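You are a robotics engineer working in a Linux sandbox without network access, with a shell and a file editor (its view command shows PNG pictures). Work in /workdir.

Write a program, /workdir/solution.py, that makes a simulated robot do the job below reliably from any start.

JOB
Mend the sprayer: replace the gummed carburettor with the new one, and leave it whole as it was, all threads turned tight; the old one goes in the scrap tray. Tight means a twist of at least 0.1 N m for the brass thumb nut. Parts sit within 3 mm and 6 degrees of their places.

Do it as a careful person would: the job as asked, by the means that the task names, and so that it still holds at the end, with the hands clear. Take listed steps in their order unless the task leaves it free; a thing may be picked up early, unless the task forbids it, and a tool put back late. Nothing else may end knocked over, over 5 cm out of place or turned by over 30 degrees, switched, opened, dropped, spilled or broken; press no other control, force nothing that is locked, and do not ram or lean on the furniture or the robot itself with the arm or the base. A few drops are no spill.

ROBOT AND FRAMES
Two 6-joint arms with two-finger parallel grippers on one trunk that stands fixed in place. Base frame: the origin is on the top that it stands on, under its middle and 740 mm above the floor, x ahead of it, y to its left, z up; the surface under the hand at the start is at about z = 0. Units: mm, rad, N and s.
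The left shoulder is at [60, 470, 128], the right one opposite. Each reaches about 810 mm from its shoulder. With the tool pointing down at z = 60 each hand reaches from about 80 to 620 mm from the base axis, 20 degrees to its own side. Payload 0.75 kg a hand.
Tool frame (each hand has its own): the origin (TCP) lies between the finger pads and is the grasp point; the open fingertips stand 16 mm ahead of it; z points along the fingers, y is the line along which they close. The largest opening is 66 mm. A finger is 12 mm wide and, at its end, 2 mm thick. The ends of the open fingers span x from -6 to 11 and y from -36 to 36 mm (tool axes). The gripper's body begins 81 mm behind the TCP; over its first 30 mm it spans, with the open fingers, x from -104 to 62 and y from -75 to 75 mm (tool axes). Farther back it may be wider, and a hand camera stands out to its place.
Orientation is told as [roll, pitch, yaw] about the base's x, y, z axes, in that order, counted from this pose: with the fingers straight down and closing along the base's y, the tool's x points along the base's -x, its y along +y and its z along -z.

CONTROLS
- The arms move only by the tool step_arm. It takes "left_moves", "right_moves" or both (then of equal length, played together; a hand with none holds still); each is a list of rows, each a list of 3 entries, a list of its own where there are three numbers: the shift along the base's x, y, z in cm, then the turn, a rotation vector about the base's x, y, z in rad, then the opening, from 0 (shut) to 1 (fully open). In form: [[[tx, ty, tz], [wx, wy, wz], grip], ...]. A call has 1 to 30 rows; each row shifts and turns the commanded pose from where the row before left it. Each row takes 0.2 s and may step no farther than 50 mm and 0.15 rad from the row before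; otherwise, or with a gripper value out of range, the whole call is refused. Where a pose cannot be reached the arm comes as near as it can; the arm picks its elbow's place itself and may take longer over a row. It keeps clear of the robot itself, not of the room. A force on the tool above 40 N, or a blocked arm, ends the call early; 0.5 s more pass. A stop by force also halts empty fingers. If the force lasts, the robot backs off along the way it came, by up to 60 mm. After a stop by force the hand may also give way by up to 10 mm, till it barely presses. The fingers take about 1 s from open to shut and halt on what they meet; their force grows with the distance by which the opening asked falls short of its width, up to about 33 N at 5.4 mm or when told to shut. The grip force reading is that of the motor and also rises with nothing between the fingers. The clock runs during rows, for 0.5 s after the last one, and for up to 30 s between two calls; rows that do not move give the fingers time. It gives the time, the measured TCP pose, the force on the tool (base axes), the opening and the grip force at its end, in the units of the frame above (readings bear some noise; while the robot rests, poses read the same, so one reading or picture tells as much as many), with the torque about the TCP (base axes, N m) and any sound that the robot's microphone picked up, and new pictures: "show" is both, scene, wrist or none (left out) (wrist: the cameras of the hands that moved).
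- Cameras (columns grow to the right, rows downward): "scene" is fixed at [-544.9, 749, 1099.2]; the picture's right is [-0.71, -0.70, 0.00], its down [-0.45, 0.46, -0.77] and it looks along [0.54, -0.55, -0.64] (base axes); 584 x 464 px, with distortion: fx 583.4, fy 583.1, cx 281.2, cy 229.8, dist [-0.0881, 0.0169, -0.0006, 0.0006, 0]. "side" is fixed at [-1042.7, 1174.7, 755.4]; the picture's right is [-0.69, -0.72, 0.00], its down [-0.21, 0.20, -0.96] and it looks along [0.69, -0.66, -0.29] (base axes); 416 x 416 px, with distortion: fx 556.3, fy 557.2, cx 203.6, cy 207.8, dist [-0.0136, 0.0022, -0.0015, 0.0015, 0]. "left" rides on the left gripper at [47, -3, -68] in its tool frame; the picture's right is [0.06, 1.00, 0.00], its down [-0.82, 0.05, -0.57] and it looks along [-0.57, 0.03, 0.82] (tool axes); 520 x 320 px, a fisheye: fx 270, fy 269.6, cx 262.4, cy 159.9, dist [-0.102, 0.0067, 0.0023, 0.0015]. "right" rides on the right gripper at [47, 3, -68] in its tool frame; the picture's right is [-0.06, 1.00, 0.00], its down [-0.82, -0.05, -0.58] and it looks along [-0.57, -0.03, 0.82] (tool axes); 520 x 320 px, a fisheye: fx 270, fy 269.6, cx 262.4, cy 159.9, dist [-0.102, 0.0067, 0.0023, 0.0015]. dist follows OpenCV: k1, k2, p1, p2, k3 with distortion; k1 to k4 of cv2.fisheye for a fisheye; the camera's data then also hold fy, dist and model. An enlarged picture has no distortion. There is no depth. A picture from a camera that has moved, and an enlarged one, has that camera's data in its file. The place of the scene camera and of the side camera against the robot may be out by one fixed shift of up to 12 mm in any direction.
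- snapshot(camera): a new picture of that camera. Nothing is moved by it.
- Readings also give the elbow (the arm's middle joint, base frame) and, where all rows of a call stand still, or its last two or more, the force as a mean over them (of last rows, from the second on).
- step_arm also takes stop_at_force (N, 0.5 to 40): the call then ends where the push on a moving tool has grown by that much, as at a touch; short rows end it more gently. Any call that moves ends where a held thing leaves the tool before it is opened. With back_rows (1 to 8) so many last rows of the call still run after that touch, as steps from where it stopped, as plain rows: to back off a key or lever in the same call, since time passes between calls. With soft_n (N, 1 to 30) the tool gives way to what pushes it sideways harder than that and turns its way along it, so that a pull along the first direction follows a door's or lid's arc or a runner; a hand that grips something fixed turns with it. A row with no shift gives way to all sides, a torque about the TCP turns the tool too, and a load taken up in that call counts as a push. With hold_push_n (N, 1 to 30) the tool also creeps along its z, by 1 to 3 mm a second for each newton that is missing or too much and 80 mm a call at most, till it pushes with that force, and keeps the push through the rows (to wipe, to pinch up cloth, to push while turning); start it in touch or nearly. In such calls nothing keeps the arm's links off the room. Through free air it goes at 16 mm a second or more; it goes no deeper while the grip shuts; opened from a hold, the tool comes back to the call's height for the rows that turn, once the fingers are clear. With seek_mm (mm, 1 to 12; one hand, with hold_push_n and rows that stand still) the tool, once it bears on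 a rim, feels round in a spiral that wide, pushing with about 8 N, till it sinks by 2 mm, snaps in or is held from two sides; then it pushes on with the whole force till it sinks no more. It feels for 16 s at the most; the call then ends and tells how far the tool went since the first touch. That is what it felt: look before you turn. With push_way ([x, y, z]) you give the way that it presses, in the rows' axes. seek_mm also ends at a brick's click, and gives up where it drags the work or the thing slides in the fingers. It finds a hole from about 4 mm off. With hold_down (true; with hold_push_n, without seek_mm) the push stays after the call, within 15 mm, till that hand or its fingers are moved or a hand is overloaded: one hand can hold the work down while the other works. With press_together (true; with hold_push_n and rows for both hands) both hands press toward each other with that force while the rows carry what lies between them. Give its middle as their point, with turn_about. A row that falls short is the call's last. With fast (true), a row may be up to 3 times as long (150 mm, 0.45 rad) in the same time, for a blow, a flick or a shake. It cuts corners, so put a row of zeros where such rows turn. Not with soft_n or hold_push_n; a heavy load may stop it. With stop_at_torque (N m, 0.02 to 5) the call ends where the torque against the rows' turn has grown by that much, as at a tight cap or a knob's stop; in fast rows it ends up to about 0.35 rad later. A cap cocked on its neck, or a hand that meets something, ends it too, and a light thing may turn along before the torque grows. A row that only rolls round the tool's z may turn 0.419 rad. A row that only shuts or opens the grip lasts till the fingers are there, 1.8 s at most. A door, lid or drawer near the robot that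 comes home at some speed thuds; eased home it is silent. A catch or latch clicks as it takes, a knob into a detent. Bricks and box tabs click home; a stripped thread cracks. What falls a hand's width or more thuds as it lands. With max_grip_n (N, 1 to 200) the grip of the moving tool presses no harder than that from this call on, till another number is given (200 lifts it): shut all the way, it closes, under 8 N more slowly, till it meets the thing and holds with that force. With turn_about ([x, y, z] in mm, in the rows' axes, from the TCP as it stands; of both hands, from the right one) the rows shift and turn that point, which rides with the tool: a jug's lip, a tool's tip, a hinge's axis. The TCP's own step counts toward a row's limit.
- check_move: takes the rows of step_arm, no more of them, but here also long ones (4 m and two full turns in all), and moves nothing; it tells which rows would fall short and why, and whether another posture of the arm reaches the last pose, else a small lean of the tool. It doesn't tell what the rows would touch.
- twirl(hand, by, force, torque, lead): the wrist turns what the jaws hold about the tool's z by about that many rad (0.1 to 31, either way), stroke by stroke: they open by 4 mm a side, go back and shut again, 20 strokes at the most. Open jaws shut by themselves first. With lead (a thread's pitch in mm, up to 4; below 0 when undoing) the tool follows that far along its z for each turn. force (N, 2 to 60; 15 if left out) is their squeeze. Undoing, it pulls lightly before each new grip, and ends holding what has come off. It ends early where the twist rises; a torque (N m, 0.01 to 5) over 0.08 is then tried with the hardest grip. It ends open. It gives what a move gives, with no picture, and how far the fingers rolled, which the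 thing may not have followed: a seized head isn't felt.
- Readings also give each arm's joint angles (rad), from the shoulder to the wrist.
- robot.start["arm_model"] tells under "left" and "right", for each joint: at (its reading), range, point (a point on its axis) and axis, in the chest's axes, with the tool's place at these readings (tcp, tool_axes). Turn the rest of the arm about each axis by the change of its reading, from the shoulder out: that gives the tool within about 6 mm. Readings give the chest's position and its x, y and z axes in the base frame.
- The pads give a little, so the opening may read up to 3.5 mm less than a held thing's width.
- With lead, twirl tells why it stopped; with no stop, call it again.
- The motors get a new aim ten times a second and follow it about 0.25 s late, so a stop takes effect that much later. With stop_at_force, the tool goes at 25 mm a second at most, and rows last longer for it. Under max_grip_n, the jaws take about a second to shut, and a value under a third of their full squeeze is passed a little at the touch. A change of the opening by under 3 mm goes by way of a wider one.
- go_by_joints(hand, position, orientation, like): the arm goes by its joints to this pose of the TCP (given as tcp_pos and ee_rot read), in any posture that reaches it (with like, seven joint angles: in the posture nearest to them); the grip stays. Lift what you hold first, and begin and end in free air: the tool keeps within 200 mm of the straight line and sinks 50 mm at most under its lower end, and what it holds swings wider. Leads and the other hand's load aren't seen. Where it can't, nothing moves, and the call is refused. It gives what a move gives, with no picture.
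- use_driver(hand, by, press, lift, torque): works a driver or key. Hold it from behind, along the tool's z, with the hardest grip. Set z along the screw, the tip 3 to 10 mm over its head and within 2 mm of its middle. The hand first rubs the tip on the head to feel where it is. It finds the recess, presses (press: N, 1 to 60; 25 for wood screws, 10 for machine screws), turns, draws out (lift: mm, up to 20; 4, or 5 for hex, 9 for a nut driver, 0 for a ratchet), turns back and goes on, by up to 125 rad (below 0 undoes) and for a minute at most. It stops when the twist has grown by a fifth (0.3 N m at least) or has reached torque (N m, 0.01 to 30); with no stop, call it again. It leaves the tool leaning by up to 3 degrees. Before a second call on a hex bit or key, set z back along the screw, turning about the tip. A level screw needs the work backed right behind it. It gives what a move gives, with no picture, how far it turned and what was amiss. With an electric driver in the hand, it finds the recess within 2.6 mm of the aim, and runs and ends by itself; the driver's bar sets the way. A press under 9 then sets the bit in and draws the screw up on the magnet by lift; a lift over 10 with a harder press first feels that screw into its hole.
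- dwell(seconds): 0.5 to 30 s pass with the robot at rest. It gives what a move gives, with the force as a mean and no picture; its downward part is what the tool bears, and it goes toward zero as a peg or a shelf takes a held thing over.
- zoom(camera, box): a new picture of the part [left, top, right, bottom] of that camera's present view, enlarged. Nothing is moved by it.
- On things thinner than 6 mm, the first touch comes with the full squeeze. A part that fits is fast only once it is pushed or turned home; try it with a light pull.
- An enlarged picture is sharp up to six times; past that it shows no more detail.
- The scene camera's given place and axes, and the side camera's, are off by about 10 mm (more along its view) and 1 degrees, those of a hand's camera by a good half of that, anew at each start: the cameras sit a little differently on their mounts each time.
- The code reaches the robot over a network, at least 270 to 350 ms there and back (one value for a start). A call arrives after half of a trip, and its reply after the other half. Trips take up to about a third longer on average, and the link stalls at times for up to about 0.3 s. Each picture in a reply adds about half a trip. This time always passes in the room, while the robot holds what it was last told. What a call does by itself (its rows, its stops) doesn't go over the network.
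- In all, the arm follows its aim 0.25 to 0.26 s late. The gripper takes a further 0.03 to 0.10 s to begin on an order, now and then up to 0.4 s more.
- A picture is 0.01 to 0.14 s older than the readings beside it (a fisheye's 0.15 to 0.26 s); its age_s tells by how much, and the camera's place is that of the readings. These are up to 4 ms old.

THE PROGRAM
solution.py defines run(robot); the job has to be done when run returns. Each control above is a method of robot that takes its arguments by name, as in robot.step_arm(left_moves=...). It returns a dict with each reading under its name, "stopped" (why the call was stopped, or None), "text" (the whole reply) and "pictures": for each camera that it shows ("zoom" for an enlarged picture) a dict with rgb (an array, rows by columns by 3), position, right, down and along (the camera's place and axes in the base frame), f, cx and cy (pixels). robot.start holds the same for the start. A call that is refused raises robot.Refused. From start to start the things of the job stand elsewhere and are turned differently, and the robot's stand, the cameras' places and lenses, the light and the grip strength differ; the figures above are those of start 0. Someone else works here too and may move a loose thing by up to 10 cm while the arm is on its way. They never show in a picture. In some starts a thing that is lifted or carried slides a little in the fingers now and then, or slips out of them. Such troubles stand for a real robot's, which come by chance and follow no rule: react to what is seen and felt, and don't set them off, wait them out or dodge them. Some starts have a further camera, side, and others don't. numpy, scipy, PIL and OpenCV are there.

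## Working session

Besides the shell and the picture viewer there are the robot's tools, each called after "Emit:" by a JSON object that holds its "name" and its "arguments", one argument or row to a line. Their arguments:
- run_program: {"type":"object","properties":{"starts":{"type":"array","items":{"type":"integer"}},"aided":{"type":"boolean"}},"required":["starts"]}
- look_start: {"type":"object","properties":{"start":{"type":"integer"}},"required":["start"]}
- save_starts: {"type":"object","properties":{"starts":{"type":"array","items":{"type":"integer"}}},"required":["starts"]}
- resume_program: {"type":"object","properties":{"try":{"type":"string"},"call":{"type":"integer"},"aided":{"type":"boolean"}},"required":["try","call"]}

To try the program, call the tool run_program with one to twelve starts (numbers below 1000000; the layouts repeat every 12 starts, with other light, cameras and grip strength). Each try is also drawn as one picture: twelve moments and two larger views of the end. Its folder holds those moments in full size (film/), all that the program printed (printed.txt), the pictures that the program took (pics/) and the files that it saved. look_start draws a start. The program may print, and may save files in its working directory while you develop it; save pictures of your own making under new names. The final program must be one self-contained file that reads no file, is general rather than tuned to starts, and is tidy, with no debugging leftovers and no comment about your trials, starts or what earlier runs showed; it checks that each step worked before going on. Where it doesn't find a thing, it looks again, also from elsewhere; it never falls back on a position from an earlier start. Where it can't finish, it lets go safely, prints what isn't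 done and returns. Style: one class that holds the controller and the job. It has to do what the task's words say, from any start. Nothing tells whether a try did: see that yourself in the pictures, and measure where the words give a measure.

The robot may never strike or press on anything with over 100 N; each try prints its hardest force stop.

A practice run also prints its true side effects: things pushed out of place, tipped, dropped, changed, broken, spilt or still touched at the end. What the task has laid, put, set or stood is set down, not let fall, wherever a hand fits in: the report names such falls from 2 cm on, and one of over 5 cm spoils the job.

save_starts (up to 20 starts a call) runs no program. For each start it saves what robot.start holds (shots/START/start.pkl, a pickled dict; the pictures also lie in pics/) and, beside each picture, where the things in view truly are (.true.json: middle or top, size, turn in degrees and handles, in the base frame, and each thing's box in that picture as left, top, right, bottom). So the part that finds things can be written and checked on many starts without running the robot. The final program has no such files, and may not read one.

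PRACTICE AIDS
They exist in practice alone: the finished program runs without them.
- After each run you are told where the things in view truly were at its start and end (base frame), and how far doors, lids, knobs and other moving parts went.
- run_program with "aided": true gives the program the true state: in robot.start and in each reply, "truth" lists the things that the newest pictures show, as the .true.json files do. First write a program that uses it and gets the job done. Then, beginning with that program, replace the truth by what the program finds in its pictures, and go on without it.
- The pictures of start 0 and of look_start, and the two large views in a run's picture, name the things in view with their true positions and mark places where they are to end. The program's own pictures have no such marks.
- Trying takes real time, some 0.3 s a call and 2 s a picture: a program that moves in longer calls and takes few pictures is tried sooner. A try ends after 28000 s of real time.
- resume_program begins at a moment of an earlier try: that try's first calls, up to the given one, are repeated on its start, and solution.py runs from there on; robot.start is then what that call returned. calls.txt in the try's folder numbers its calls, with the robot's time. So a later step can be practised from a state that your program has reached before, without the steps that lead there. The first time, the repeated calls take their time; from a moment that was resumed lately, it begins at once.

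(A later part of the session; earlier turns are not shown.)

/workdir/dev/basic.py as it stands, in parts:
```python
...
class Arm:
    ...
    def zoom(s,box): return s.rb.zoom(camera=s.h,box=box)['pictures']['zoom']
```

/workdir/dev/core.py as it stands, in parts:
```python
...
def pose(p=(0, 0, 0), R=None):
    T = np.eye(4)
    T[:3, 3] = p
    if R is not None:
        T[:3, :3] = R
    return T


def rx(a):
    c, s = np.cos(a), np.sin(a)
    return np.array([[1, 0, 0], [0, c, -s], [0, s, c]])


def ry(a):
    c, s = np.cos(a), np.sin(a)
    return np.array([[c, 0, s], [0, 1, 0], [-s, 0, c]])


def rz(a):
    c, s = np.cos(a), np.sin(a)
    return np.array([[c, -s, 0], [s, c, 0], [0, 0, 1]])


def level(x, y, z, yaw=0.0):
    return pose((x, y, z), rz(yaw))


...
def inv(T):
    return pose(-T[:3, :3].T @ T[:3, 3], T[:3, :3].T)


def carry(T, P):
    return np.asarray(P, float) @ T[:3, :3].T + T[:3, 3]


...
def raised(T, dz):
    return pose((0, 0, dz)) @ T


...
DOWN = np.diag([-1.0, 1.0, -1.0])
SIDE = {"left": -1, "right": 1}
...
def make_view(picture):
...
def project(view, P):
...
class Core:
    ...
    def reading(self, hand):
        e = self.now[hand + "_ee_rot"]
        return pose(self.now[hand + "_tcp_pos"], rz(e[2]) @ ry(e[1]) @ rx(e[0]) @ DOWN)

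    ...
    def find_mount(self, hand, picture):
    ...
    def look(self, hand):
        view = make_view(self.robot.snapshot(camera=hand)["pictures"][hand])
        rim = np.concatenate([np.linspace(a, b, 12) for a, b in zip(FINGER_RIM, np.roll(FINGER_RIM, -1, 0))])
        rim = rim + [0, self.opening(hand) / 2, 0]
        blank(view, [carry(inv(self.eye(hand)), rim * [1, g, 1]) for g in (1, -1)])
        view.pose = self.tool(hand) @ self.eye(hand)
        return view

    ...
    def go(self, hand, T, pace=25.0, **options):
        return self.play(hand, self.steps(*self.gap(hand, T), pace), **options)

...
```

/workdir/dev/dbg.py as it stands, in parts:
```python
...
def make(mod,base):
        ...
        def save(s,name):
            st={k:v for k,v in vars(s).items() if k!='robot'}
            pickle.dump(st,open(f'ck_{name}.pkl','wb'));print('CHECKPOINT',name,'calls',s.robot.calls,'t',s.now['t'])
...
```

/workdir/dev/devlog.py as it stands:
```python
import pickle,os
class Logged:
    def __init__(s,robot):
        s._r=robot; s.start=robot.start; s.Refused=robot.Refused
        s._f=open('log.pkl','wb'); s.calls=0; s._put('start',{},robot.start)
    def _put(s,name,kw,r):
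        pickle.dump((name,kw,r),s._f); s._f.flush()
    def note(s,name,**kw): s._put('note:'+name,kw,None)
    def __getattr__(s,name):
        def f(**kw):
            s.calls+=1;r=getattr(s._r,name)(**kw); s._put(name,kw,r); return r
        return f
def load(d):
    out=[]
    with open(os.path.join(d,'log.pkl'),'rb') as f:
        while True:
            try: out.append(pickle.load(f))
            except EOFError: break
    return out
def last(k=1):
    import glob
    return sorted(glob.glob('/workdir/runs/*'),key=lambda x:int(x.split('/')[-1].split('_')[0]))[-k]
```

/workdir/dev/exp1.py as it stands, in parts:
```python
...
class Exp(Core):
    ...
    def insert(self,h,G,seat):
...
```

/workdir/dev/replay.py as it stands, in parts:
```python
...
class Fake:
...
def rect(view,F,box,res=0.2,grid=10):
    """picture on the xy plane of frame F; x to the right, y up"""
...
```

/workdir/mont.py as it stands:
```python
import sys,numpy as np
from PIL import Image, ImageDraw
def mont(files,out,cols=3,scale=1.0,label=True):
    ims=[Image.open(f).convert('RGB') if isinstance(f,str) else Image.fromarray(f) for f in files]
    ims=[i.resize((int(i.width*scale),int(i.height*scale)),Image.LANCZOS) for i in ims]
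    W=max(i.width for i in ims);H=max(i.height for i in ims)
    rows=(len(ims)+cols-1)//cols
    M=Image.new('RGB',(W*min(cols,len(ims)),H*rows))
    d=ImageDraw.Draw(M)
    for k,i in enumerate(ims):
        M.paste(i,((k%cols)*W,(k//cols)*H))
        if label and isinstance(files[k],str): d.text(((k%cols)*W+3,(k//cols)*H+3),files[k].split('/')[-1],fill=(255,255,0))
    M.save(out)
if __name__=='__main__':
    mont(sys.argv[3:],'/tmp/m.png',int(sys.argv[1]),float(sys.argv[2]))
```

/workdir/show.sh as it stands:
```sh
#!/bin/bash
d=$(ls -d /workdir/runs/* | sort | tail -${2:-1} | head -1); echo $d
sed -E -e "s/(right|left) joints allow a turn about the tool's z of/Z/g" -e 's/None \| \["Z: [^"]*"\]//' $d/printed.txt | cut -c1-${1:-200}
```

```bash
cd /workdir; ./show.sh 170 | head -90; python3 mont.py 3 0.55 $(ls -d runs/* | tail -1)/fits/*.jpg
```

```text
/workdir/runs/013_start7
  fit 21 studs 0.79 doubt 0.9 [-0.44  0.48  0.46] [0.24 0.1  0.03]
  fit 22 new 0.90 doubt 1.9 [-2.4   6.77  1.03] [-0.04 -0.   -0.16]
  fit 23 new 0.93 doubt 2.2 [-0.37 -0.19  1.14] [-0.07  0.02 -0.22]
at carb t=426 tool [ 154.04 -190.31   31.95] [  0.16  -0.01 116.63] F [1.0, 1.3, 4.0] M [-0.27, 0.08, -0.05] open 66.0 0.1 
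shut t=428 tool [ 153.55 -190.6    30.06] [  0.33   0.05 116.62] F [1.7, 4.6, 6.1] M [-0.46, 0.31, -0.02] open 56.2 30.6 
  fit 24 held 0.91 doubt 0.5 [-0.85 -0.42  0.9 ] [-0.18 -0.31  0.15]
STOP t=434 tool [ 153.6  -189.55  223.85] [  1.08   0.76 116.66] F [0.6, 1.1, 3.6] M [-0.19, 0.05, 0.0] open 0.0 24.2 stopped in row 9 (right hand): the held thing left t
  fit 25 held 0.31 doubt 0.3 [-0.27 -0.51  0.08] [-0.58 -0.18  0.46]
CHECKPOINT newup calls 19 t 439.1
  aim 0 [ 0.74 -1.53 -5.9 ] [ 1.04 -0.04  0.31]
  aim 1 [ 0.94 -0.83 -0.5 ] [-0.04  0.18 -0.14]
  aim 2 [ 0.74 -0.63  0.3 ] [-0.16  0.01 -0.26]
  aim 3 [-0.66  0.77  0.8 ] [-0.05  0.01 -0.25]
  aim 4 [-0.36  0.87 -2.8 ] [-0.22  0.01  0.25]
  aim 5 [-0.46  0.47 -3.  ] [-0.45  0.14  0.24]
  aim 6 [-0.26  0.97 -2.5 ] [-0.22  0.01 -0.03]
  aim 7 [-0.36  0.47 -2.4 ] [-0.34  0.02 -0.04]
aimed t=459 tool [145.11 -35.7  244.37] [ 0.42 -0.54 -1.14] F [1.0, 7.3, 5.4] M [-0.31, -0.04, -0.04] open 0.0 24.0 
 in t=461 tool [145.3  -35.88 241.28] [ 0.36 -0.53 -1.17] F [1.3, 8.1, 4.4] M [-0.35, -0.05, -0.01] open 0.0 23.9 
     part [  0.28  -0.04 212.15  -0.    -0.01   0.  ]
 in t=462 tool [145.5  -35.47 238.48] [ 0.42 -0.53 -1.19] F [1.0, 7.6, 4.2] M [-0.35, -0.07, -0.02] open 0.0 24.3 
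     part [ -0.17   0.15 209.36  -0.    -0.01   0.  ]
 in t=464 tool [145.2  -35.45 235.38] [ 0.36 -0.53 -1.21] F [1.8, 8.2, 5.1] M [-0.36, -0.02, 0.02] open 0.0 24.3 
     part [ -0.15  -0.15 206.26  -0.    -0.01   0.  ]
 in t=465 tool [145.2  -35.03 231.7 ] [ 0.25 -0.46 -1.12] F [1.0, 8.1, 5.6] M [-0.32, -0.02, -0.02] open 0.0 23.8 
     part [ -0.51  -0.19 202.58  -0.    -0.01   0.  ]
 in t=466 tool [145.09 -35.7  225.72] [-0.03 -0.34 -1.27] F [2.8, 12.4, 4.8] M [-0.3, 0.03, 0.01] open 0.0 24.0 
     part [  0.29  -0.35 196.61  -0.01  -0.01  -0.  ]
 down t=471 tool [144.94 -35.57 179.62] [-0.04 -0.34 -1.59] F [2.8, 12.9, 3.9] M [-0.32, 0.11, 0.0] open 0.0 24.2 
     part [  0.14  -0.5  150.51  -0.01  -0.01  -0.01]
 seat t=476 tool [145.02 -36.18 160.58] [ 0.47 -0.48 -1.72] F [1.7, 8.6, 2.8] M [-0.31, 0.09, -0.01] open 0.0 24.6 
     part [  0.49  -0.34 131.46  -0.    -0.01  -0.01]
open t=482 tool [142.94 -35.2  160.36] [ 0.67 -0.6  -0.63] F [1.1, 9.0, 0.5] M [-0.61, 0.0, 0.12] open 17.7 0.0 
STOP t=484 tool [142.47 -35.62 161.5 ] [-1.78 -0.03 -0.6 ] F [1.5, 10.5, 7.7] M [-0.53, 0.03, -0.03] open 17.6 0.1 stopped in row 5 (right hand): the force on the tool pa
  fit 26 carb 0.20 doubt 0.4 [-0.08  0.06  0.  ] [-0.21 -0.1  -0.01]
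STOP t=486 tool [142.32 -35.75 165.37] [-4.5   0.72 -0.32] F [1.5, 7.7, 9.9] M [-0.5, 0.21, -0.03] open 17.7 0.1 stopped in row 3 (right hand): the force on the tool pass
STOP t=488 tool [142.32 -35.68 165.27] [-4.02  1.64  0.78] F [1.0, 5.9, 2.1] M [-0.88, 0.28, -0.1] open 17.7 0.0 stopped in row 3 (right hand): the arm was blocked (hand 
STOP t=490 tool [142.41 -35.8  165.94] [-5.62  1.96  0.68] F [2.1, 14.2, 10.3] M [-1.69, 0.23, -0.18] open 18.1 0.1 stopped in row 4 (right hand): the arm was blocked (ha
STOP t=491 tool [142.42 -35.8  166.06] [-5.79  2.08  0.69] F [0.4, 6.1, 3.7] M [-0.82, 0.34, -0.03] open 18.1 0.1 stopped in row 4 (right hand): the arm was blocked (hand
  fit 27 carb 0.18 doubt 0.7 [-0.14 -0.02 -0.1 ] [ 0.16 -0.24  0.01]
CHECKPOINT newon calls 48 t 491.2
STOP t=493 tool [142.33 -36.12 166.7 ] [-8.19  2.7   0.43] F [-1.3, -1.6, -0.5] M [-0.32, -0.01, -0.04] open 18.2 0.0 stopped in row 3 (right hand): the force on the tool
STOP t=495 tool [142.23 -36.09 166.67] [-8.16  3.27  0.55] F [-0.9, 2.6, 3.5] M [0.5, 0.02, -0.25] open 18.2 0.0 stopped in row 3 (right hand): the arm was blocked (hand 
STOP t=496 tool [139.69 -38.6  168.1 ] [-4.61  3.86  6.32] F [-2.0, 1.0, -8.1] M [0.48, 0.23, -0.21] open 12.5 0.0 stopped in row 3 (right hand): the force on the tool pa
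STOP t=497 tool [141.62 -35.91 168.26] [-2.79  2.6   0.69] F [-1.1, -7.5, -5.5] M [0.18, 0.06, 0.0] open 17.0 0.1 stopped in row 3 (right hand): the force on the tool pas
  fit 28 filter 0.98 doubt 1.2 [ 2.38 -5.89  0.04] [ 0.06 -0.01 -0.31]
STOP t=500 tool [140.58 -37.58 169.43] [2.07 2.9  7.49] F [-0.9, 6.2, -0.8] M [0.42, 0.21, -0.11] open 13.6 0.0 stopped in row 4 (right hand): the force on the tool passe
STOP t=501 tool [139.97 -36.98 170.18] [5.3  2.51 8.39] F [-0.7, 11.9, -3.9] M [0.4, 0.07, 0.03] open 14.1 0.1 stopped in row 4 (right hand): the force on the tool passed
STOP t=503 tool [141.76 -34.79 170.99] [7.5  3.22 3.22] F [-1.1, -6.2, -5.1] M [0.53, -0.02, -0.02] open 17.8 0.0 stopped in row 4 (right hand): the force on the tool pas
STOP t=504 tool [139.67 -35.8  172.09] [11.24  3.    9.34] F [0.7, 7.7, -6.8] M [0.61, 0.12, 0.08] open 14.9 0.1 stopped in row 4 (right hand): the force on the tool pass
STOP t=506 tool [141.57 -34.33 173.  ] [12.87  4.14  3.94] F [-1.9, -5.0, -4.5] M [0.13, 0.07, 0.01] open 17.9 0.0 stopped in row 4 (right hand): the force on the tool pa
STOP t=508 tool [138.97 -35.13 173.89] [15.97  3.53 11.22] F [-0.7, 1.9, -4.0] M [-0.14, 0.11, 0.11] open 15.6 0.0 stopped in row 4 (right hand): the force on the tool pa
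STOP t=510 tool [138.55 -34.58 174.65] [17.94  4.15 12.03] F [-1.6, -7.2, -6.2] M [0.72, -0.02, -0.02] open 16.2 0.2 stopped in row 4 (right hand): the force on the tool 
STOP t=511 tool [136.14 -35.87 175.4 ] [20.61  3.05 18.91] F [0.4, 6.8, -6.7] M [0.19, 0.2, 0.26] open 14.8 0.0 stopped in row 4 (right hand): the force on the tool passe
STOP t=515 tool [137.45 -34.08 175.13] [23.19  3.17 15.36] F [-2.3, -3.5, -5.0] M [0.34, -0.13, -0.01] open 17.5 0.1 stopped in row 12 (right hand): the force on the tool
at filter t=515 tool [137.45 -34.08 175.13] [23.19  3.17 15.36] F [-2.3, -3.5, -5.0] M [0.34, -0.13, -0.01] open 17.5 0.1 stopped in row 12 (right hand): the force on the
shut t=516 tool [137.34 -34.37 175.05] [23.08  3.28 15.36] F [-0.9, 0.6, 0.5] M [-0.1, -0.08, 0.03] open 0.0 24.2 None | ["Z: [2.094, -4.014]", 'stops so far: 18, the har
  fit 29 held 0.00 doubt 0.0 [0. 0. 0.] [0. 0. 0.]
STOP t=523 tool [  3.61 129.8  238.53] [22.42  3.26 14.25] F [-0.1, 4.1, 1.2] M [-0.3, 0.07, 0.06] open 0.0 24.5 None | ['right hand out of reach, approached as far as th
STOP t=525 tool [  5.54  90.03 297.71] [21.93  3.38 14.45] F [-0.2, 4.9, -4.1] M [0.17, 0.1, 0.06] open 0.0 24.1 None | ['right hand out of reach, approached as far as th
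  fit 30 held 0.00 doubt 0.0 [0. 0. 0.] [0. 0. 0.]
CHECKPOINT filterback calls 69 t 525.1
  aim 0 [ 0.29 -3.13 14.21] [1.3  0.09 0.08]
STOP t=530 tool [  3.45  86.4  306.56] [22.77  3.36 14.25] F [0.2, -3.9, -4.0] M [0.27, -0.07, -0.07] open 0.0 24.4 None | ['right hand out of reach, approached as far as
  aim 1 [ 0.19 -0.23  3.31] [ 0.31  0.06 -0.1 ]
STOP t=531 tool [  3.75  82.54 316.05] [23.45  3.18 14.29] F [0.7, -6.8, -1.6] M [0.29, -0.1, -0.1] open 0.0 24.4 None | ['right hand out of reach, approached as far as t
  aim 2 [-0.11  3.57 -6.29] [-0.39  0.03 -0.07]
STOP t=532 tool [  3.76  82.53 316.15] [23.45  3.18 14.3 ] F [-0.2, -6.4, -0.9] M [0.33, -0.06, -0.06] open 0.0 23.6 None | ['right hand out of reach, approached as far a
  aim 3 [-0.11  3.57 -6.39] [-0.39  0.03 -0.07]
STOP t=533 tool [  3.66  82.53 316.14] [23.45  3.18 14.3 ] F [0.1, -5.1, -1.1] M [0.32, -0.07, -0.07] open 0.0 24.5 None | ['right hand out of reach, approached as far as
  aim 4 [-0.01  3.57 -6.39] [-0.39  0.03 -0.07]
STOP t=534 tool [  3.66  82.53 316.14] [23.45  3.18 14.3 ] F [0.3, -4.7, -1.4] M [0.28, -0.05, -0.03] open 0.0 24.2 None | ['right hand out of reach, approached as far as
  aim 5 [-0.01  3.57 -6.39] [-0.39  0.03 -0.07]
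STOP t=536 tool [  3.65  82.25 316.05] [23.39  3.19 14.23] F [0.7, -4.1, -1.4] M [0.3, -0.05, -0.03] open 0.0 23.7 None | ['right hand out of reach, approached as far as 
  aim 6 [-0.01  3.87 -6.29] [-0.33  0.04 -0.02]
STOP t=537 tool [  3.41  82.48 313.55] [22.93  3.29 14.33] F [-0.1, 3.4, 1.6] M [-0.29, -0.12, -0.03] open 0.0 24.3 None | ['right hand out of reach, approached as far as
  aim 7 [ 0.29  3.57 -3.79] [ 0.14  0.02 -0.09]
STOP t=538 tool [  3.58  82.41 314.16] [23.05  3.3  14.31] F [1.1, -4.4, -2.0] M [0.34, -0.03, -0.08] open 0.0 24.7 None | ['right hand out of reach, approached as far as
aimed t=538 tool [  3.58  82.41 314.16] [23.05  3.3  14.31] F [1.1, -4.4, -2.0] M [0.34, -0.03, -0.08] open 0.0 24.7 None | ['right hand out of reach, approached as far a
 in t=540 tool [  3.11  85.17 303.14] [22.09  3.7  13.98] F [-0.7, 16.8, 6.4] M [-0.3, -0.04, -0.01] open 0.0 23.7 None | ["Z: [1.571, -2.967]", 'stops so far: 18, the ha
     part [113.26   4.08 131.96  -0.    -0.02  -0.  ]
 in t=541 tool [  2.82  85.22 299.12] [22.1   3.75 13.9 ] F [-1.3, 21.3, 9.3] M [-0.32, -0.07, -0.01] open 0.0 23.8 None | ["Z: [1.571, -2.967]", 'stops so far: 18, the h
     part [113.45   3.26 127.83  -0.    -0.02  -0.  ]
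 in t=542 tool [  2.67  84.62 296.36] [22.1   3.79 13.84] F [-0.1, 22.0, 10.5] M [-0.35, -0.05, 0.01] open 0.0 23.9 None | ["Z: [1.571, -2.793]", 'stops so far: 18, the h
     part [114.2    2.78 125.01  -0.    -0.02  -0.01]
 in t=544 tool [  2.46  85.55 293.78] [22.1   3.8  13.82] F [-1.8, 23.1, 11.0] M [-0.34, -0.01, 0.05] open 0.0 24.3 None | ["Z: [1.571, -2.793]", 'stops so far: 18, the h
     part [113.33   2.44 122.4   -0.    -0.02  -0.01]
 in t=545 tool [  2.63  85.53 290.31] [22.11  3.83 13.77] F [-1.4, 23.9, 10.9] M [-0.34, -0.03, 0.0] open 0.0 24.4 None | ["Z: [1.571, -2.793]", 'stops so far: 18, the ha
     part [113.48   2.33 118.89  -0.01  -0.02  -0.01]
```

View /tmp/m.png

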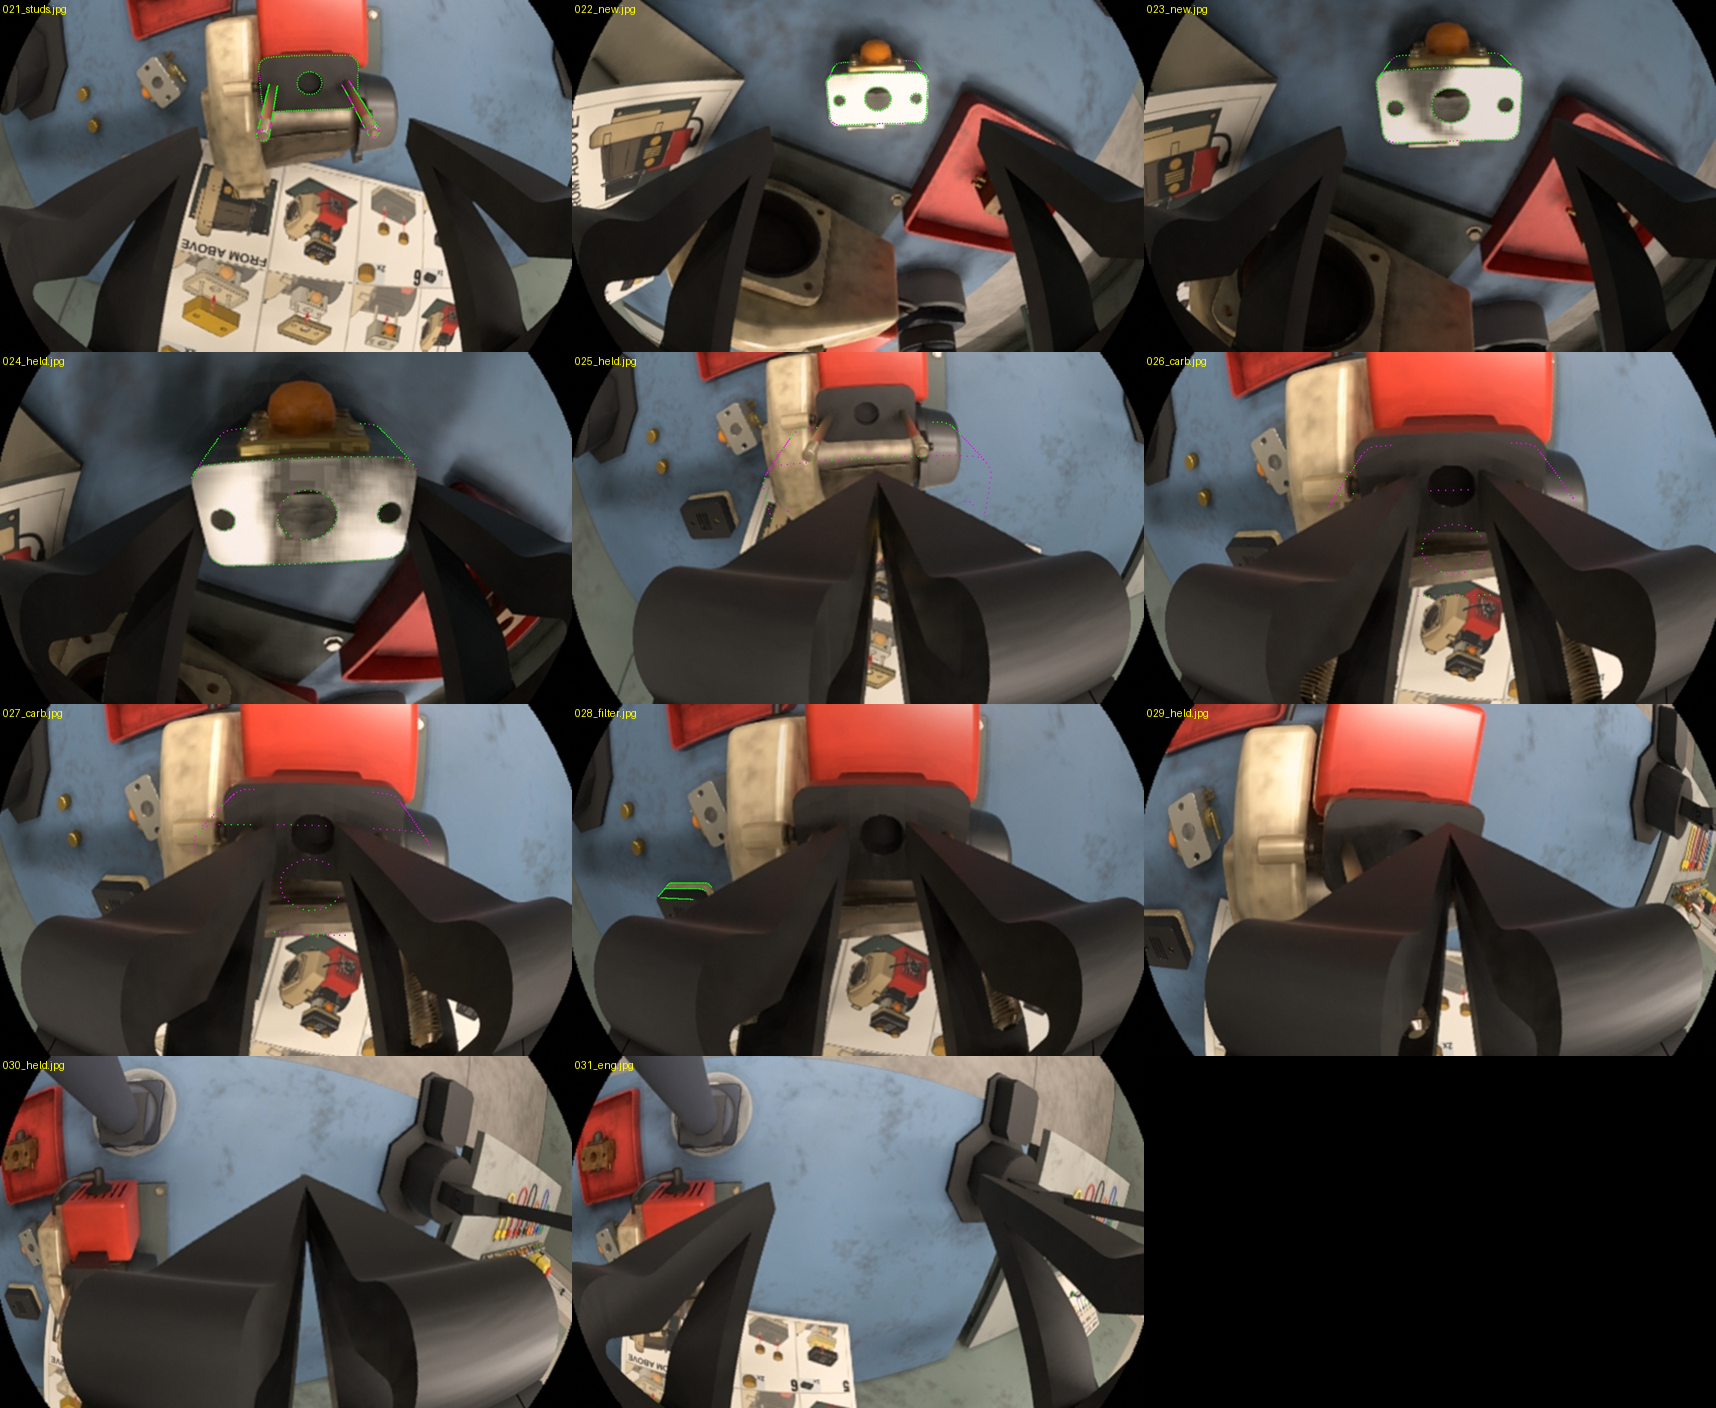

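```bash
cd /workdir && cat > /tmp/a.py <<'E'
import sys;sys.path.insert(0,'/workdir/dev')
import devlog,numpy as np
L=devlog.load('runs/013_start7')
for i,(n,kw,r) in enumerate(L[:20]):
    if n=='step_arm' and i>11:
        rows=kw['right_moves'];print(i,len(rows),np.round(rows[0][0],2),rows[0][2],r['t'],r['right_tcp_pos'],r['right_opening'],r['right_force'],r['stopped'])
        if r['stopped']:print(r['text']);print(list(r))
E
python3 /tmp/a.py; sed -n 226,236p runs/013_start7/calls.txt
```

```text
12 1 [0. 0. 0.] 0.0 428.2 [156.0, -190.9, 29.4] 56.2 [1.7, 4.6, 6.1] None
14 5 [0.  0.  0.8] 0.0 430.9 [154.8, -196.0, 61.6] 56.2 [0.4, 1.2, -7.4] None
15 9 [0.01 0.01 2.47] 0.0 433.5 [158.0, -189.6, 222.7] 0.0 [0.6, 1.1, 3.6] stopped in row 9 (right hand): the held thing left the tool; the commanded pose is now the measured one
t: 433.5
left_tcp_pos: [300.9, 470.3, 325.0]
left_ee_rot: [-0.002, 0.012, -0.002]
left_force: [-0.1, -1.3, -0.8]
left_ft_torque: [0.0, -0.04, -0.03]
left_opening: 66.1
left_grip_force: 0.1
left_joint angles: [-0.003, -0.332, 0.0, 1.587, 0.002, 1.901, -0.005]
left_elbow: [20.4, 470.0, 430.6]
right_tcp_pos: [158.0, -189.6, 222.7]
right_ee_rot: [-0.017, 0.028, 2.027]
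right_force: [0.6, 1.1, 3.6]
right_ft_torque: [-0.19, 0.05, 0.0]
right_opening: 0.0
right_grip_force: 24.2
right_joint angles: [1.257, -0.201, 0.0, 1.81, -0.033, 1.539, -0.77]
right_elbow: [62.3, -469.5, 434.9]
right joints allow a turn about the tool's z of: [3.84, -2.269]
chest position: [-0.1, 0.1, 127.8]
chest axes: [[1.0, 0.0, 0.0], [0.0, 1.0, 0.0], [0.0, 0.0, 1.0]]
stopped in row 9 (right hand): the held thing left the tool; the commanded pose is now the measured one
['stopped', 'text', 't', 'left_tcp_pos', 'left_ee_rot', 'left_force', 'left_ft_torque', 'left_opening', 'left_grip_force', 'left_joint angles', 'left_elbow', 'right_tcp_pos', 'right_ee_rot', 'right_force', 'right_ft_torque', 'right_opening', 'right_grip_force', 'right_joint angles', 'right_elbow', "right joints allow a turn about the tool's z of", 'chest position', 'chest axes', 'stopped in row 9 (right hand)', 'truth', 'pictures']
16 6 [0. 0. 0.] 0.0 435.7 [157.3, -190.3, 219.4] 0.0 [-1.6, -6.2, -4.2] None
17 7 [-0.13  2.24  0.92] 0.0 438.0 [151.2, -33.6, 281.9] 0.0 [-2.3, -12.0, -8.1] None
18 1 [-0.32 -0.03 -2.07] 0.0 439.1 [148.9, -29.9, 253.3] 0.0 [2.2, 16.9, 6.7] None
226 428.2 s step_arm
227 428.7 s snapshot
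228 430.9 s step_arm
229 433.5 s step_arm
230 435.7 s step_arm
231 438.0 s step_arm
232 439.1 s step_arm
233 439.5 s snapshot
234 441.1 s step_arm
235 442.4 s step_arm
236 443.7 s step_arm
```

```bash
cd /workdir
python3 - <<'E'
import pickle
st=pickle.load(open('/workdir/shots/3/start.pkl','rb'))
for h in ('left','right'):
    m=st['arm_model'][h]
    print([ (j['range']) for j in (m['joints'] if 'joints' in m else [])],list(m))
E
cat > solution.py <<'E'
import sys,time,pickle
sys.path.insert(0,'/workdir/dev')
import core,dbg
from exp1 import *
def run(robot):
    m=dbg.make(core,Exp)(dbg.Logged(robot));m.verbose=False
    for h in SIDE:print(m.find_mount(h,robot.start['pictures'][h]))
    m.go('left',level(260,130,330,-np.pi/2)@pose(R=DOWN))
    for yaw in (np.pi/2,0,np.pi):
        T=level(260,-130,250,yaw)@pose(R=DOWN)
        m.go('right',raised(T,50));m.go('right',T);m.look('left');m.look('right')
    m.go('left',level(260,200,130,-np.pi/2)@pose(R=DOWN)@pose(R=ry(-.3)))
    for yaw in (np.pi,np.pi/2,0,-np.pi/2):
        T=level(300,-100,60,yaw)@pose(R=DOWN)
        m.go('right',T);m.look('left');m.say('left');m.say('right')
    m.save('end')
E
```

```text
[] ['at', 'range', 'point', 'axis', 'slides', 'tcp', 'tool_axes']
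[] ['at', 'range', 'point', 'axis', 'slides', 'tcp', 'tool_axes']
```

Emit:
{"name": "run_program", "arguments": {
  "starts": [3],
  "aided": true
}}

```text
start 3: the program ran to its end; ended at 48 s after 22 calls; force stops 0; side effects: none; picture: runs/014_start3/film.png
truly, at the start (base frame, mm): new carburettor middle [257.0, 176.0, 15.0], turned -119.0 degrees; cream filter housing middle [155.0, 40.0, 178.0], turned 90.0 degrees; black filter cover middle [155.0, 40.0, 194.0], turned 90.0 degrees; brass thumb nut middle [155.0, 18.0, 211.0], turned 90.0 degrees; brass thumb nut middle [155.0, 62.0, 211.0], turned 90.0 degrees; gummed carburettor middle [159.0, 40.0, 157.0], turned 90.0 degrees; scrap tray top [235.0, 390.0, 4.0], turned 90.0 degrees; scrap tray middle [235.0, 390.0, 12.0], turned 90.0 degrees
truly, at the end (base frame, mm): new carburettor middle [257.0, 176.0, 15.0], turned -119.0 degrees; cream filter housing middle [155.0, 40.0, 178.0], turned 90.0 degrees; black filter cover middle [155.0, 40.0, 194.0], turned 90.0 degrees; brass thumb nut middle [155.0, 18.0, 211.0], turned 90.0 degrees; brass thumb nut middle [155.0, 62.0, 211.0], turned 90.0 degrees; gummed carburettor middle [159.0, 40.0, 157.0], turned 90.0 degrees; scrap tray top [235.0, 390.0, 4.0], turned 90.0 degrees; scrap tray middle [235.0, 390.0, 12.0], turned 90.0 degrees; carburettor leaflet middle [-171.0, 69.0, 133.0], turned 93.0 degrees
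0.9948979591836735
0.9898477157360406
 t=34 tool [258.2 201.5 128.3] [ -0.23 -16.62 -90.13] F [5.5, -7.0, 1.8] M [0.29, 0.08, -0.07] open 65.7 0.0 None | ["right joints allow a turn about the tool's z of: [5.061, -0.873]"]
 t=34 tool [ 297.  -102.1   69.5] [  -0.69    0.4  -179.79] F [0.2, 1.0, 3.4] M [-0.27, 0.14, -0.01] open 66.1 0.1 None | ["right joints allow a turn about the tool's z of: [5.061, -0.873]"]
 t=39 tool [257.9 201.7 128.3] [ -0.23 -16.67 -90.13] F [4.4, -6.1, -0.5] M [0.15, 0.09, -0.06] open 65.7 0.1 None | ["right joints allow a turn about the tool's z of: [3.491, -2.443]"]
 t=39 tool [ 300.4 -101.8   55.9] [-0.29  1.2  90.41] F [-6.0, -8.4, -0.7] M [0.23, -0.26, 0.05] open 66.1 0.1 None | ["right joints allow a turn about the tool's z of: [3.491, -2.443]"]
 t=43 tool [257.8 201.9 128.4] [ -0.23 -16.67 -90.13] F [2.8, -3.9, -0.7] M [0.16, 0.05, -0.06] open 65.7 0.1 None | ["right joints allow a turn about the tool's z of: [1.92, -4.014]"]
 t=43 tool [ 301.2 -100.1   59.8] [-1.43 -0.11 -0.  ] F [-1.9, -2.6, 0.1] M [-0.01, -0.03, 0.03] open 66.1 0.0 None | ["right joints allow a turn about the tool's z of: [1.92, -4.014]"]
 t=47 tool [257.7 202.  128.5] [ -0.23 -16.67 -90.13] F [3.5, -3.9, -1.0] M [0.13, 0.06, -0.05] open 65.7 0.0 None | ["right joints allow a turn about the tool's z of: [0.349, -5.585]"]
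 t=47 tool [300.1 -99.4  59.3] [  0.23  -1.49 -90.01] F [-1.3, -2.1, 0.4] M [0.06, -0.13, 0.06] open 66.1 0.1 None | ["right joints allow a turn about the tool's z of: [0.349, -5.585]"]
CHECKPOINT end calls 22 t 47.0
```

```bash
cd /workdir && python3 -c "
import pickle
st=pickle.load(open('/workdir/shots/3/start.pkl','rb'))
for h in ('left','right'):print(st['arm_model'][h]['range'])"; d=$(ls -d runs/* | tail -1); python3 mont.py 3 1.1 $(ls $d/pics/*left.png | tail -7)
```

```text
[[-3.05433, 3.05433], [-1.81514, 1.22173], [0.0, 0.0], [0.03491, 3.10669], [-3.05433, 3.05433], [-1.8326, 2.19911], [-3.05433, 3.05433]]
[[-3.05433, 3.05433], [-1.81514, 1.22173], [0.0, 0.0], [0.03491, 3.10669], [-3.05433, 3.05433], [-1.8326, 2.19911], [-3.05433, 3.05433]]
```

View /tmp/m.png

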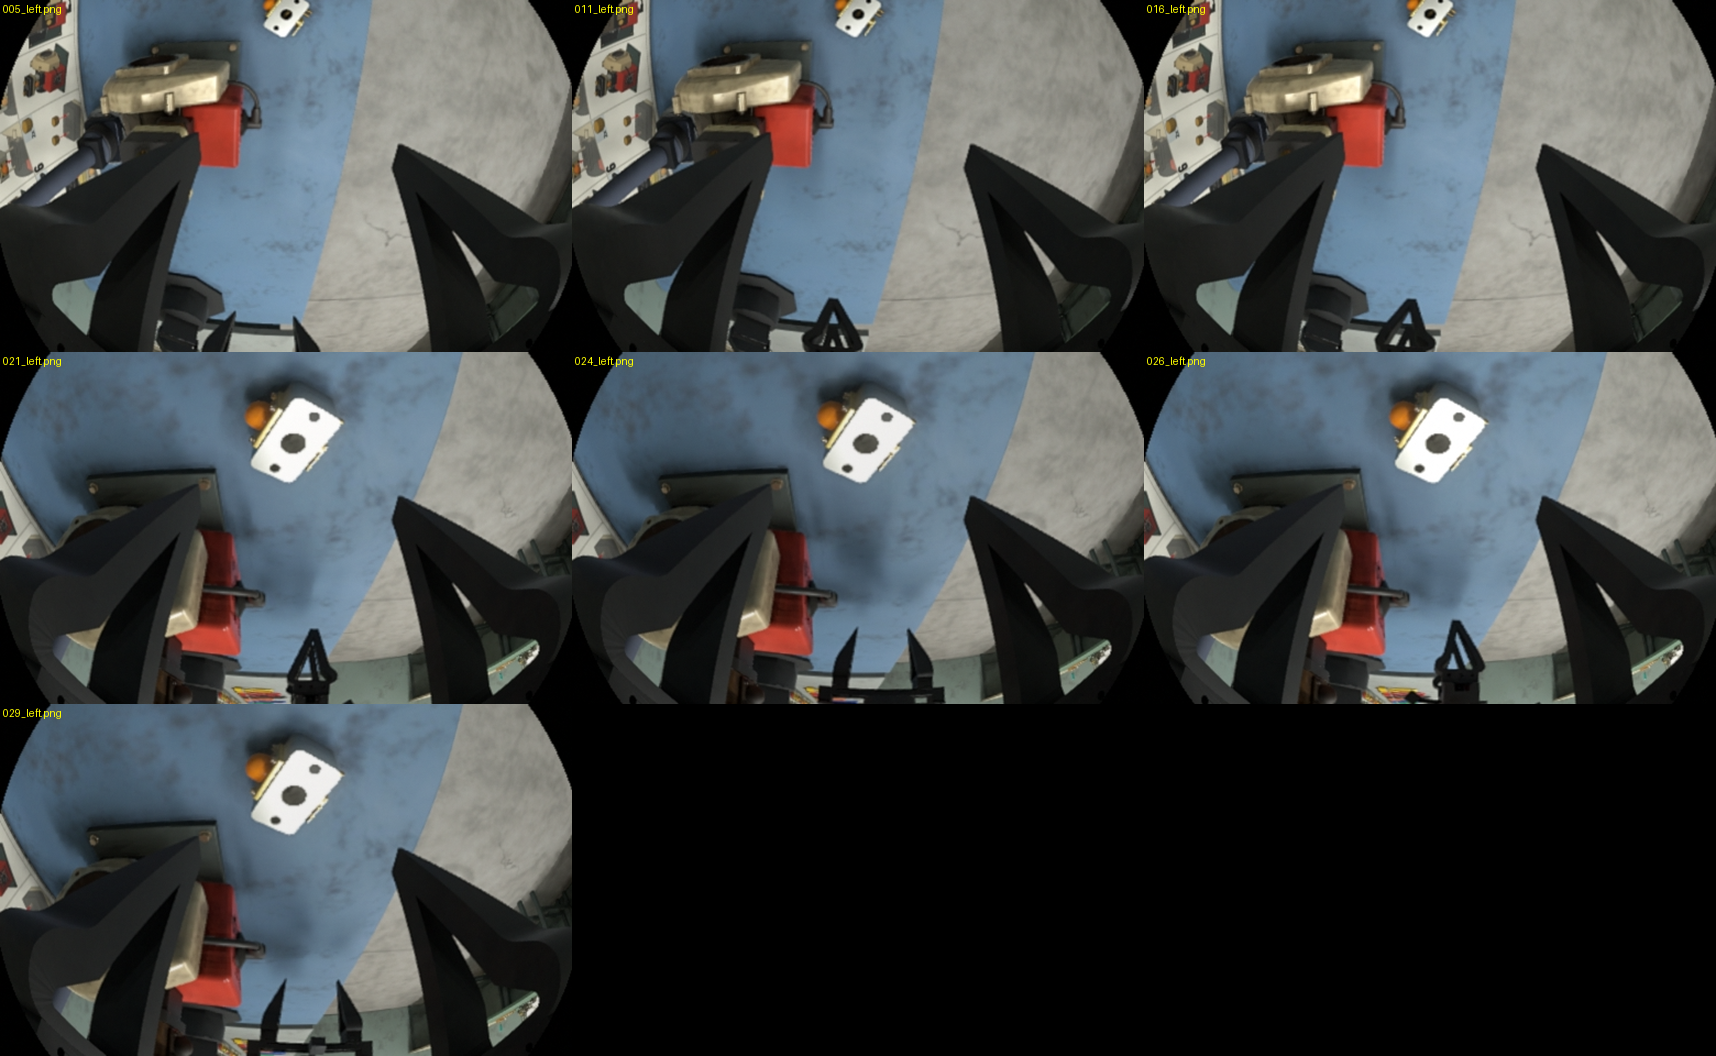

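```bash
cd /workdir && cat > solution.py <<'E'
import sys,time,pickle
sys.path.insert(0,'/workdir/dev')
import core,dbg
from exp1 import *
def run(robot):
    m=dbg.make(core,Exp)(dbg.Logged(robot));m.verbose=False
    v=make_view(robot.start['pictures']['side']);p=np.array([330,-200,330.])
    d=p-v.pose[:3,3];a=np.arctan2(d[1],d[0])
    for yaw in (a+np.pi/2,a):
        m.go('right',level(*p,yaw)@pose(R=DOWN))
        u=project(v,carry(inv(v.pose),p+[0,0,110]))
        m.robot.zoom(camera='side',box=[int(u[0]-50),int(u[1]-50),int(u[0]+50),int(u[1]+50)])
E
```

```text
(no output)
```

Emit:
{"name": "run_program", "arguments": {
  "starts": [0],
  "aided": true
}}

```text
start 0: the program ran to its end; ended at 7 s after 4 calls; force stops 0; side effects: none; picture: runs/015_start0/film.png
truly, at the start (base frame, mm): new carburettor middle [179.0, -92.0, 15.0], turned -15.0 degrees; cream filter housing middle [145.0, 60.0, 178.0], turned -90.0 degrees; black filter cover middle [145.0, 60.0, 194.0], turned -90.0 degrees; brass thumb nut middle [145.0, 82.0, 211.0], turned -90.0 degrees; brass thumb nut middle [145.0, 38.0, 211.0], turned -90.0 degrees; gummed carburettor middle [141.0, 60.0, 157.0], turned -90.0 degrees; scrap tray top [37.0, -207.0, 4.0], turned 125.0 degrees; carburettor leaflet middle [435.0, 63.0, 133.0], turned -80.0 degrees; scrap tray middle [37.0, -207.0, 12.0], turned 125.0 degrees
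truly, at the end (base frame, mm): new carburettor middle [179.0, -92.0, 15.0], turned -15.0 degrees; cream filter housing middle [145.0, 60.0, 178.0], turned -90.0 degrees; black filter cover middle [145.0, 60.0, 194.0], turned -90.0 degrees; brass thumb nut middle [145.0, 82.0, 211.0], turned -90.0 degrees; brass thumb nut middle [145.0, 38.0, 211.0], turned -90.0 degrees; gummed carburettor middle [141.0, 60.0, 157.0], turned -90.0 degrees; scrap tray top [37.0, -207.0, 4.0], turned 125.0 degrees; carburettor leaflet middle [435.0, 63.0, 133.0], turned -80.0 degrees; scrap tray middle [37.0, -207.0, 12.0], turned 125.0 degrees
```

```bash
cd /workdir && cat > /tmp/a.py <<'E'
import sys;sys.path.insert(0,'/workdir/dev')
from replay import *
from mont import mont
L=devlog.load(devlog.last());m=Core(Fake(L[0][2]));ims=[];k=0
for n,kw,r in L:
    if r and 'left_tcp_pos' in r:m.now=r
    if n=='zoom':
        v=make_view(r['pictures']['zoom']);T=m.reading('right')
        F=T@pose(R=rx(-np.pi/2)) if k==0 else T@pose(R=rz(np.pi/2)@rx(-np.pi/2));k+=1
        ims.append(rect(v,F,(-150,150,-40,250),.45,20))
st=L[0][2]
for c in('scene','side'):
    v=make_view(st['pictures'][c]);ims.append(rect(v,pose(R=rx(np.pi/2)),(-400,200,-50,800),1.3,100))
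mont(ims,'/tmp/m.png',2)
E
python3 /tmp/a.py
```

```text
(no output)
```

View /tmp/m.png

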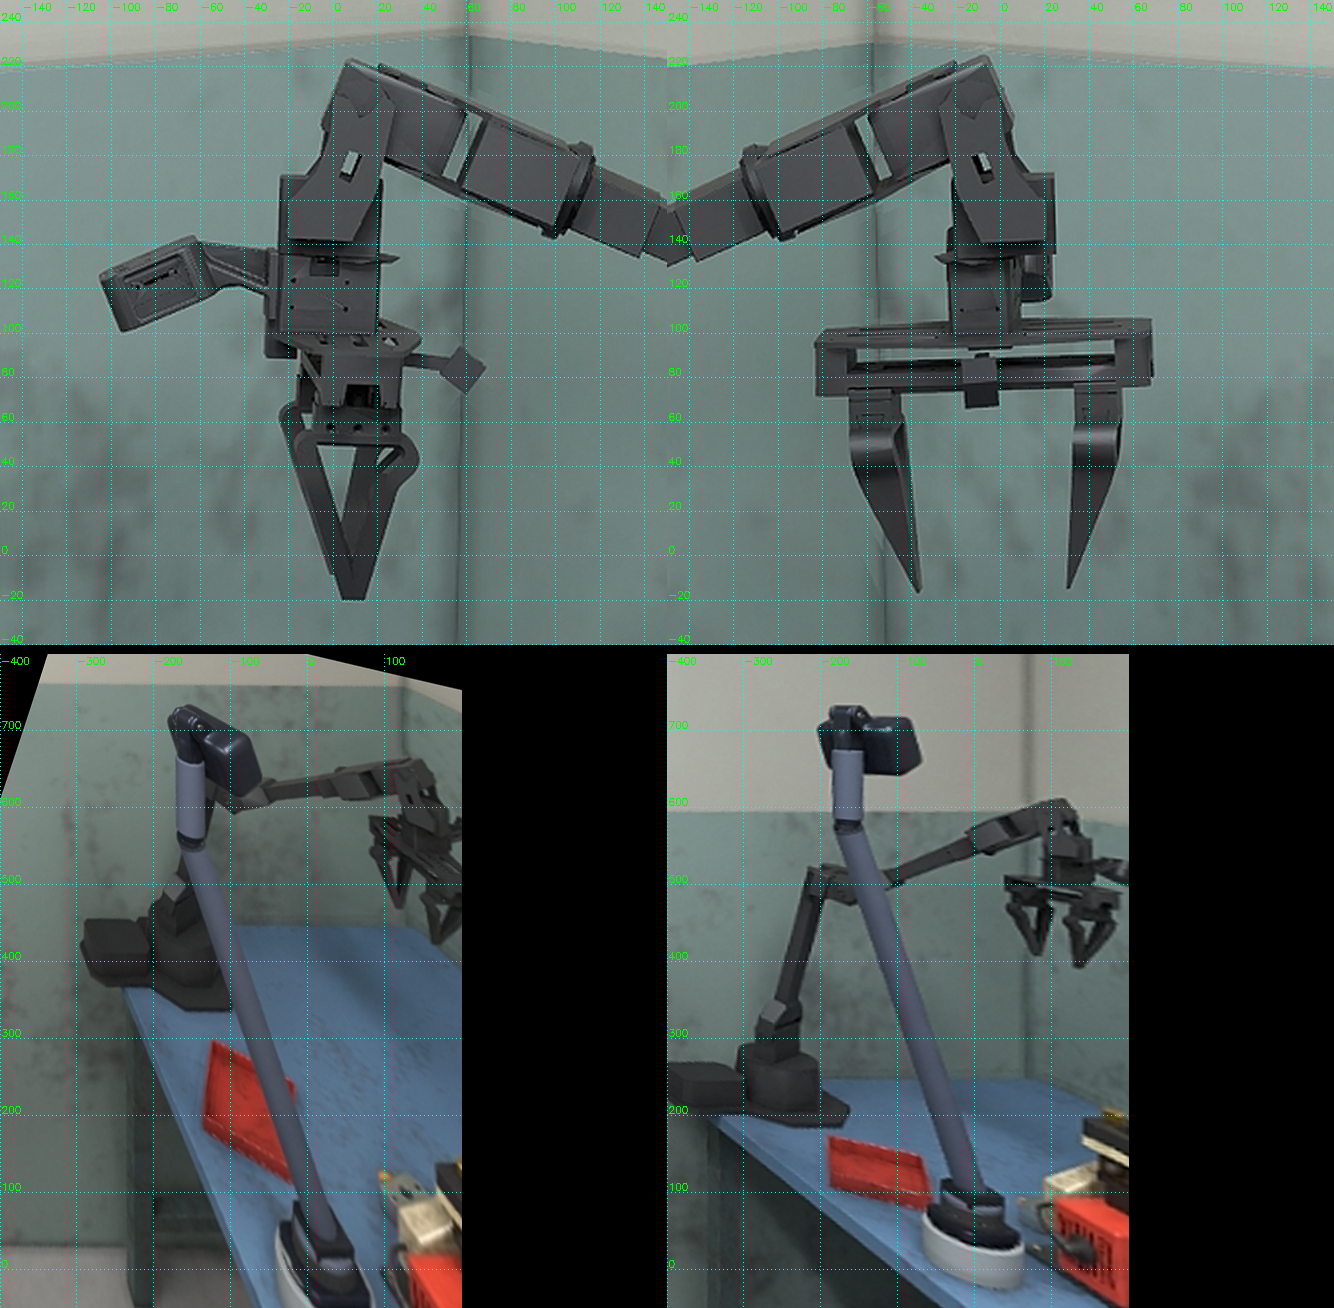

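Emit:
{"name": "save_starts", "arguments": {
  "starts": [12,13,14,15,16,17,18,19,20,21,22,23,24,25,26,27,28,29,30,31]
}}

```text
shots/12: start.pkl, pics/000_scene.true.json, pics/000_right.true.json, pics/000_left.true.json, pics/000_side.true.json
shots/13: start.pkl, pics/000_scene.true.json, pics/000_right.true.json, pics/000_left.true.json, pics/000_side.true.json
shots/14: start.pkl, pics/000_scene.true.json, pics/000_right.true.json, pics/000_left.true.json, pics/000_side.true.json
shots/15: start.pkl, pics/000_scene.true.json, pics/000_right.true.json, pics/000_left.true.json, pics/000_side.true.json
shots/16: start.pkl, pics/000_scene.true.json, pics/000_right.true.json, pics/000_left.true.json, pics/000_side.true.json
shots/17: start.pkl, pics/000_scene.true.json, pics/000_right.true.json, pics/000_left.true.json, pics/000_side.true.json
shots/18: start.pkl, pics/000_scene.true.json, pics/000_right.true.json, pics/000_left.true.json, pics/000_side.true.json
shots/19: start.pkl, pics/000_scene.true.json, pics/000_right.true.json, pics/000_left.true.json, pics/000_side.true.json
shots/20: start.pkl, pics/000_scene.true.json, pics/000_right.true.json, pics/000_left.true.json, pics/000_side.true.json
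shots/21: start.pkl, pics/000_scene.true.json, pics/000_right.true.json, pics/000_left.true.json, pics/000_side.true.json
shots/22: start.pkl, pics/000_scene.true.json, pics/000_right.true.json, pics/000_left.true.json, pics/000_side.true.json
shots/23: start.pkl, pics/000_scene.true.json, pics/000_right.true.json, pics/000_left.true.json, pics/000_side.true.json
shots/24: start.pkl, pics/000_scene.true.json, pics/000_right.true.json, pics/000_left.true.json, pics/000_side.true.json
shots/25: start.pkl, pics/000_scene.true.json, pics/000_right.true.json, pics/000_left.true.json, pics/000_side.true.json
shots/26: start.pkl, pics/000_scene.true.json, pics/000_right.true.json, pics/000_left.true.json, pics/000_side.true.json
shots/27: start.pkl, pics/000_scene.true.json, pics/000_right.true.json, pics/000_left.true.json, pics/000_side.true.json
shots/28: start.pkl, pics/000_scene.true.json, pics/000_right.true.json, pics/000_left.true.json, pics/000_side.true.json
shots/29: start.pkl, pics/000_scene.true.json, pics/000_right.true.json, pics/000_left.true.json, pics/000_side.true.json
shots/30: start.pkl, pics/000_scene.true.json, pics/000_right.true.json, pics/000_left.true.json, pics/000_side.true.json
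shots/31: start.pkl, pics/000_scene.true.json, pics/000_right.true.json, pics/000_left.true.json, pics/000_side.true.json
```

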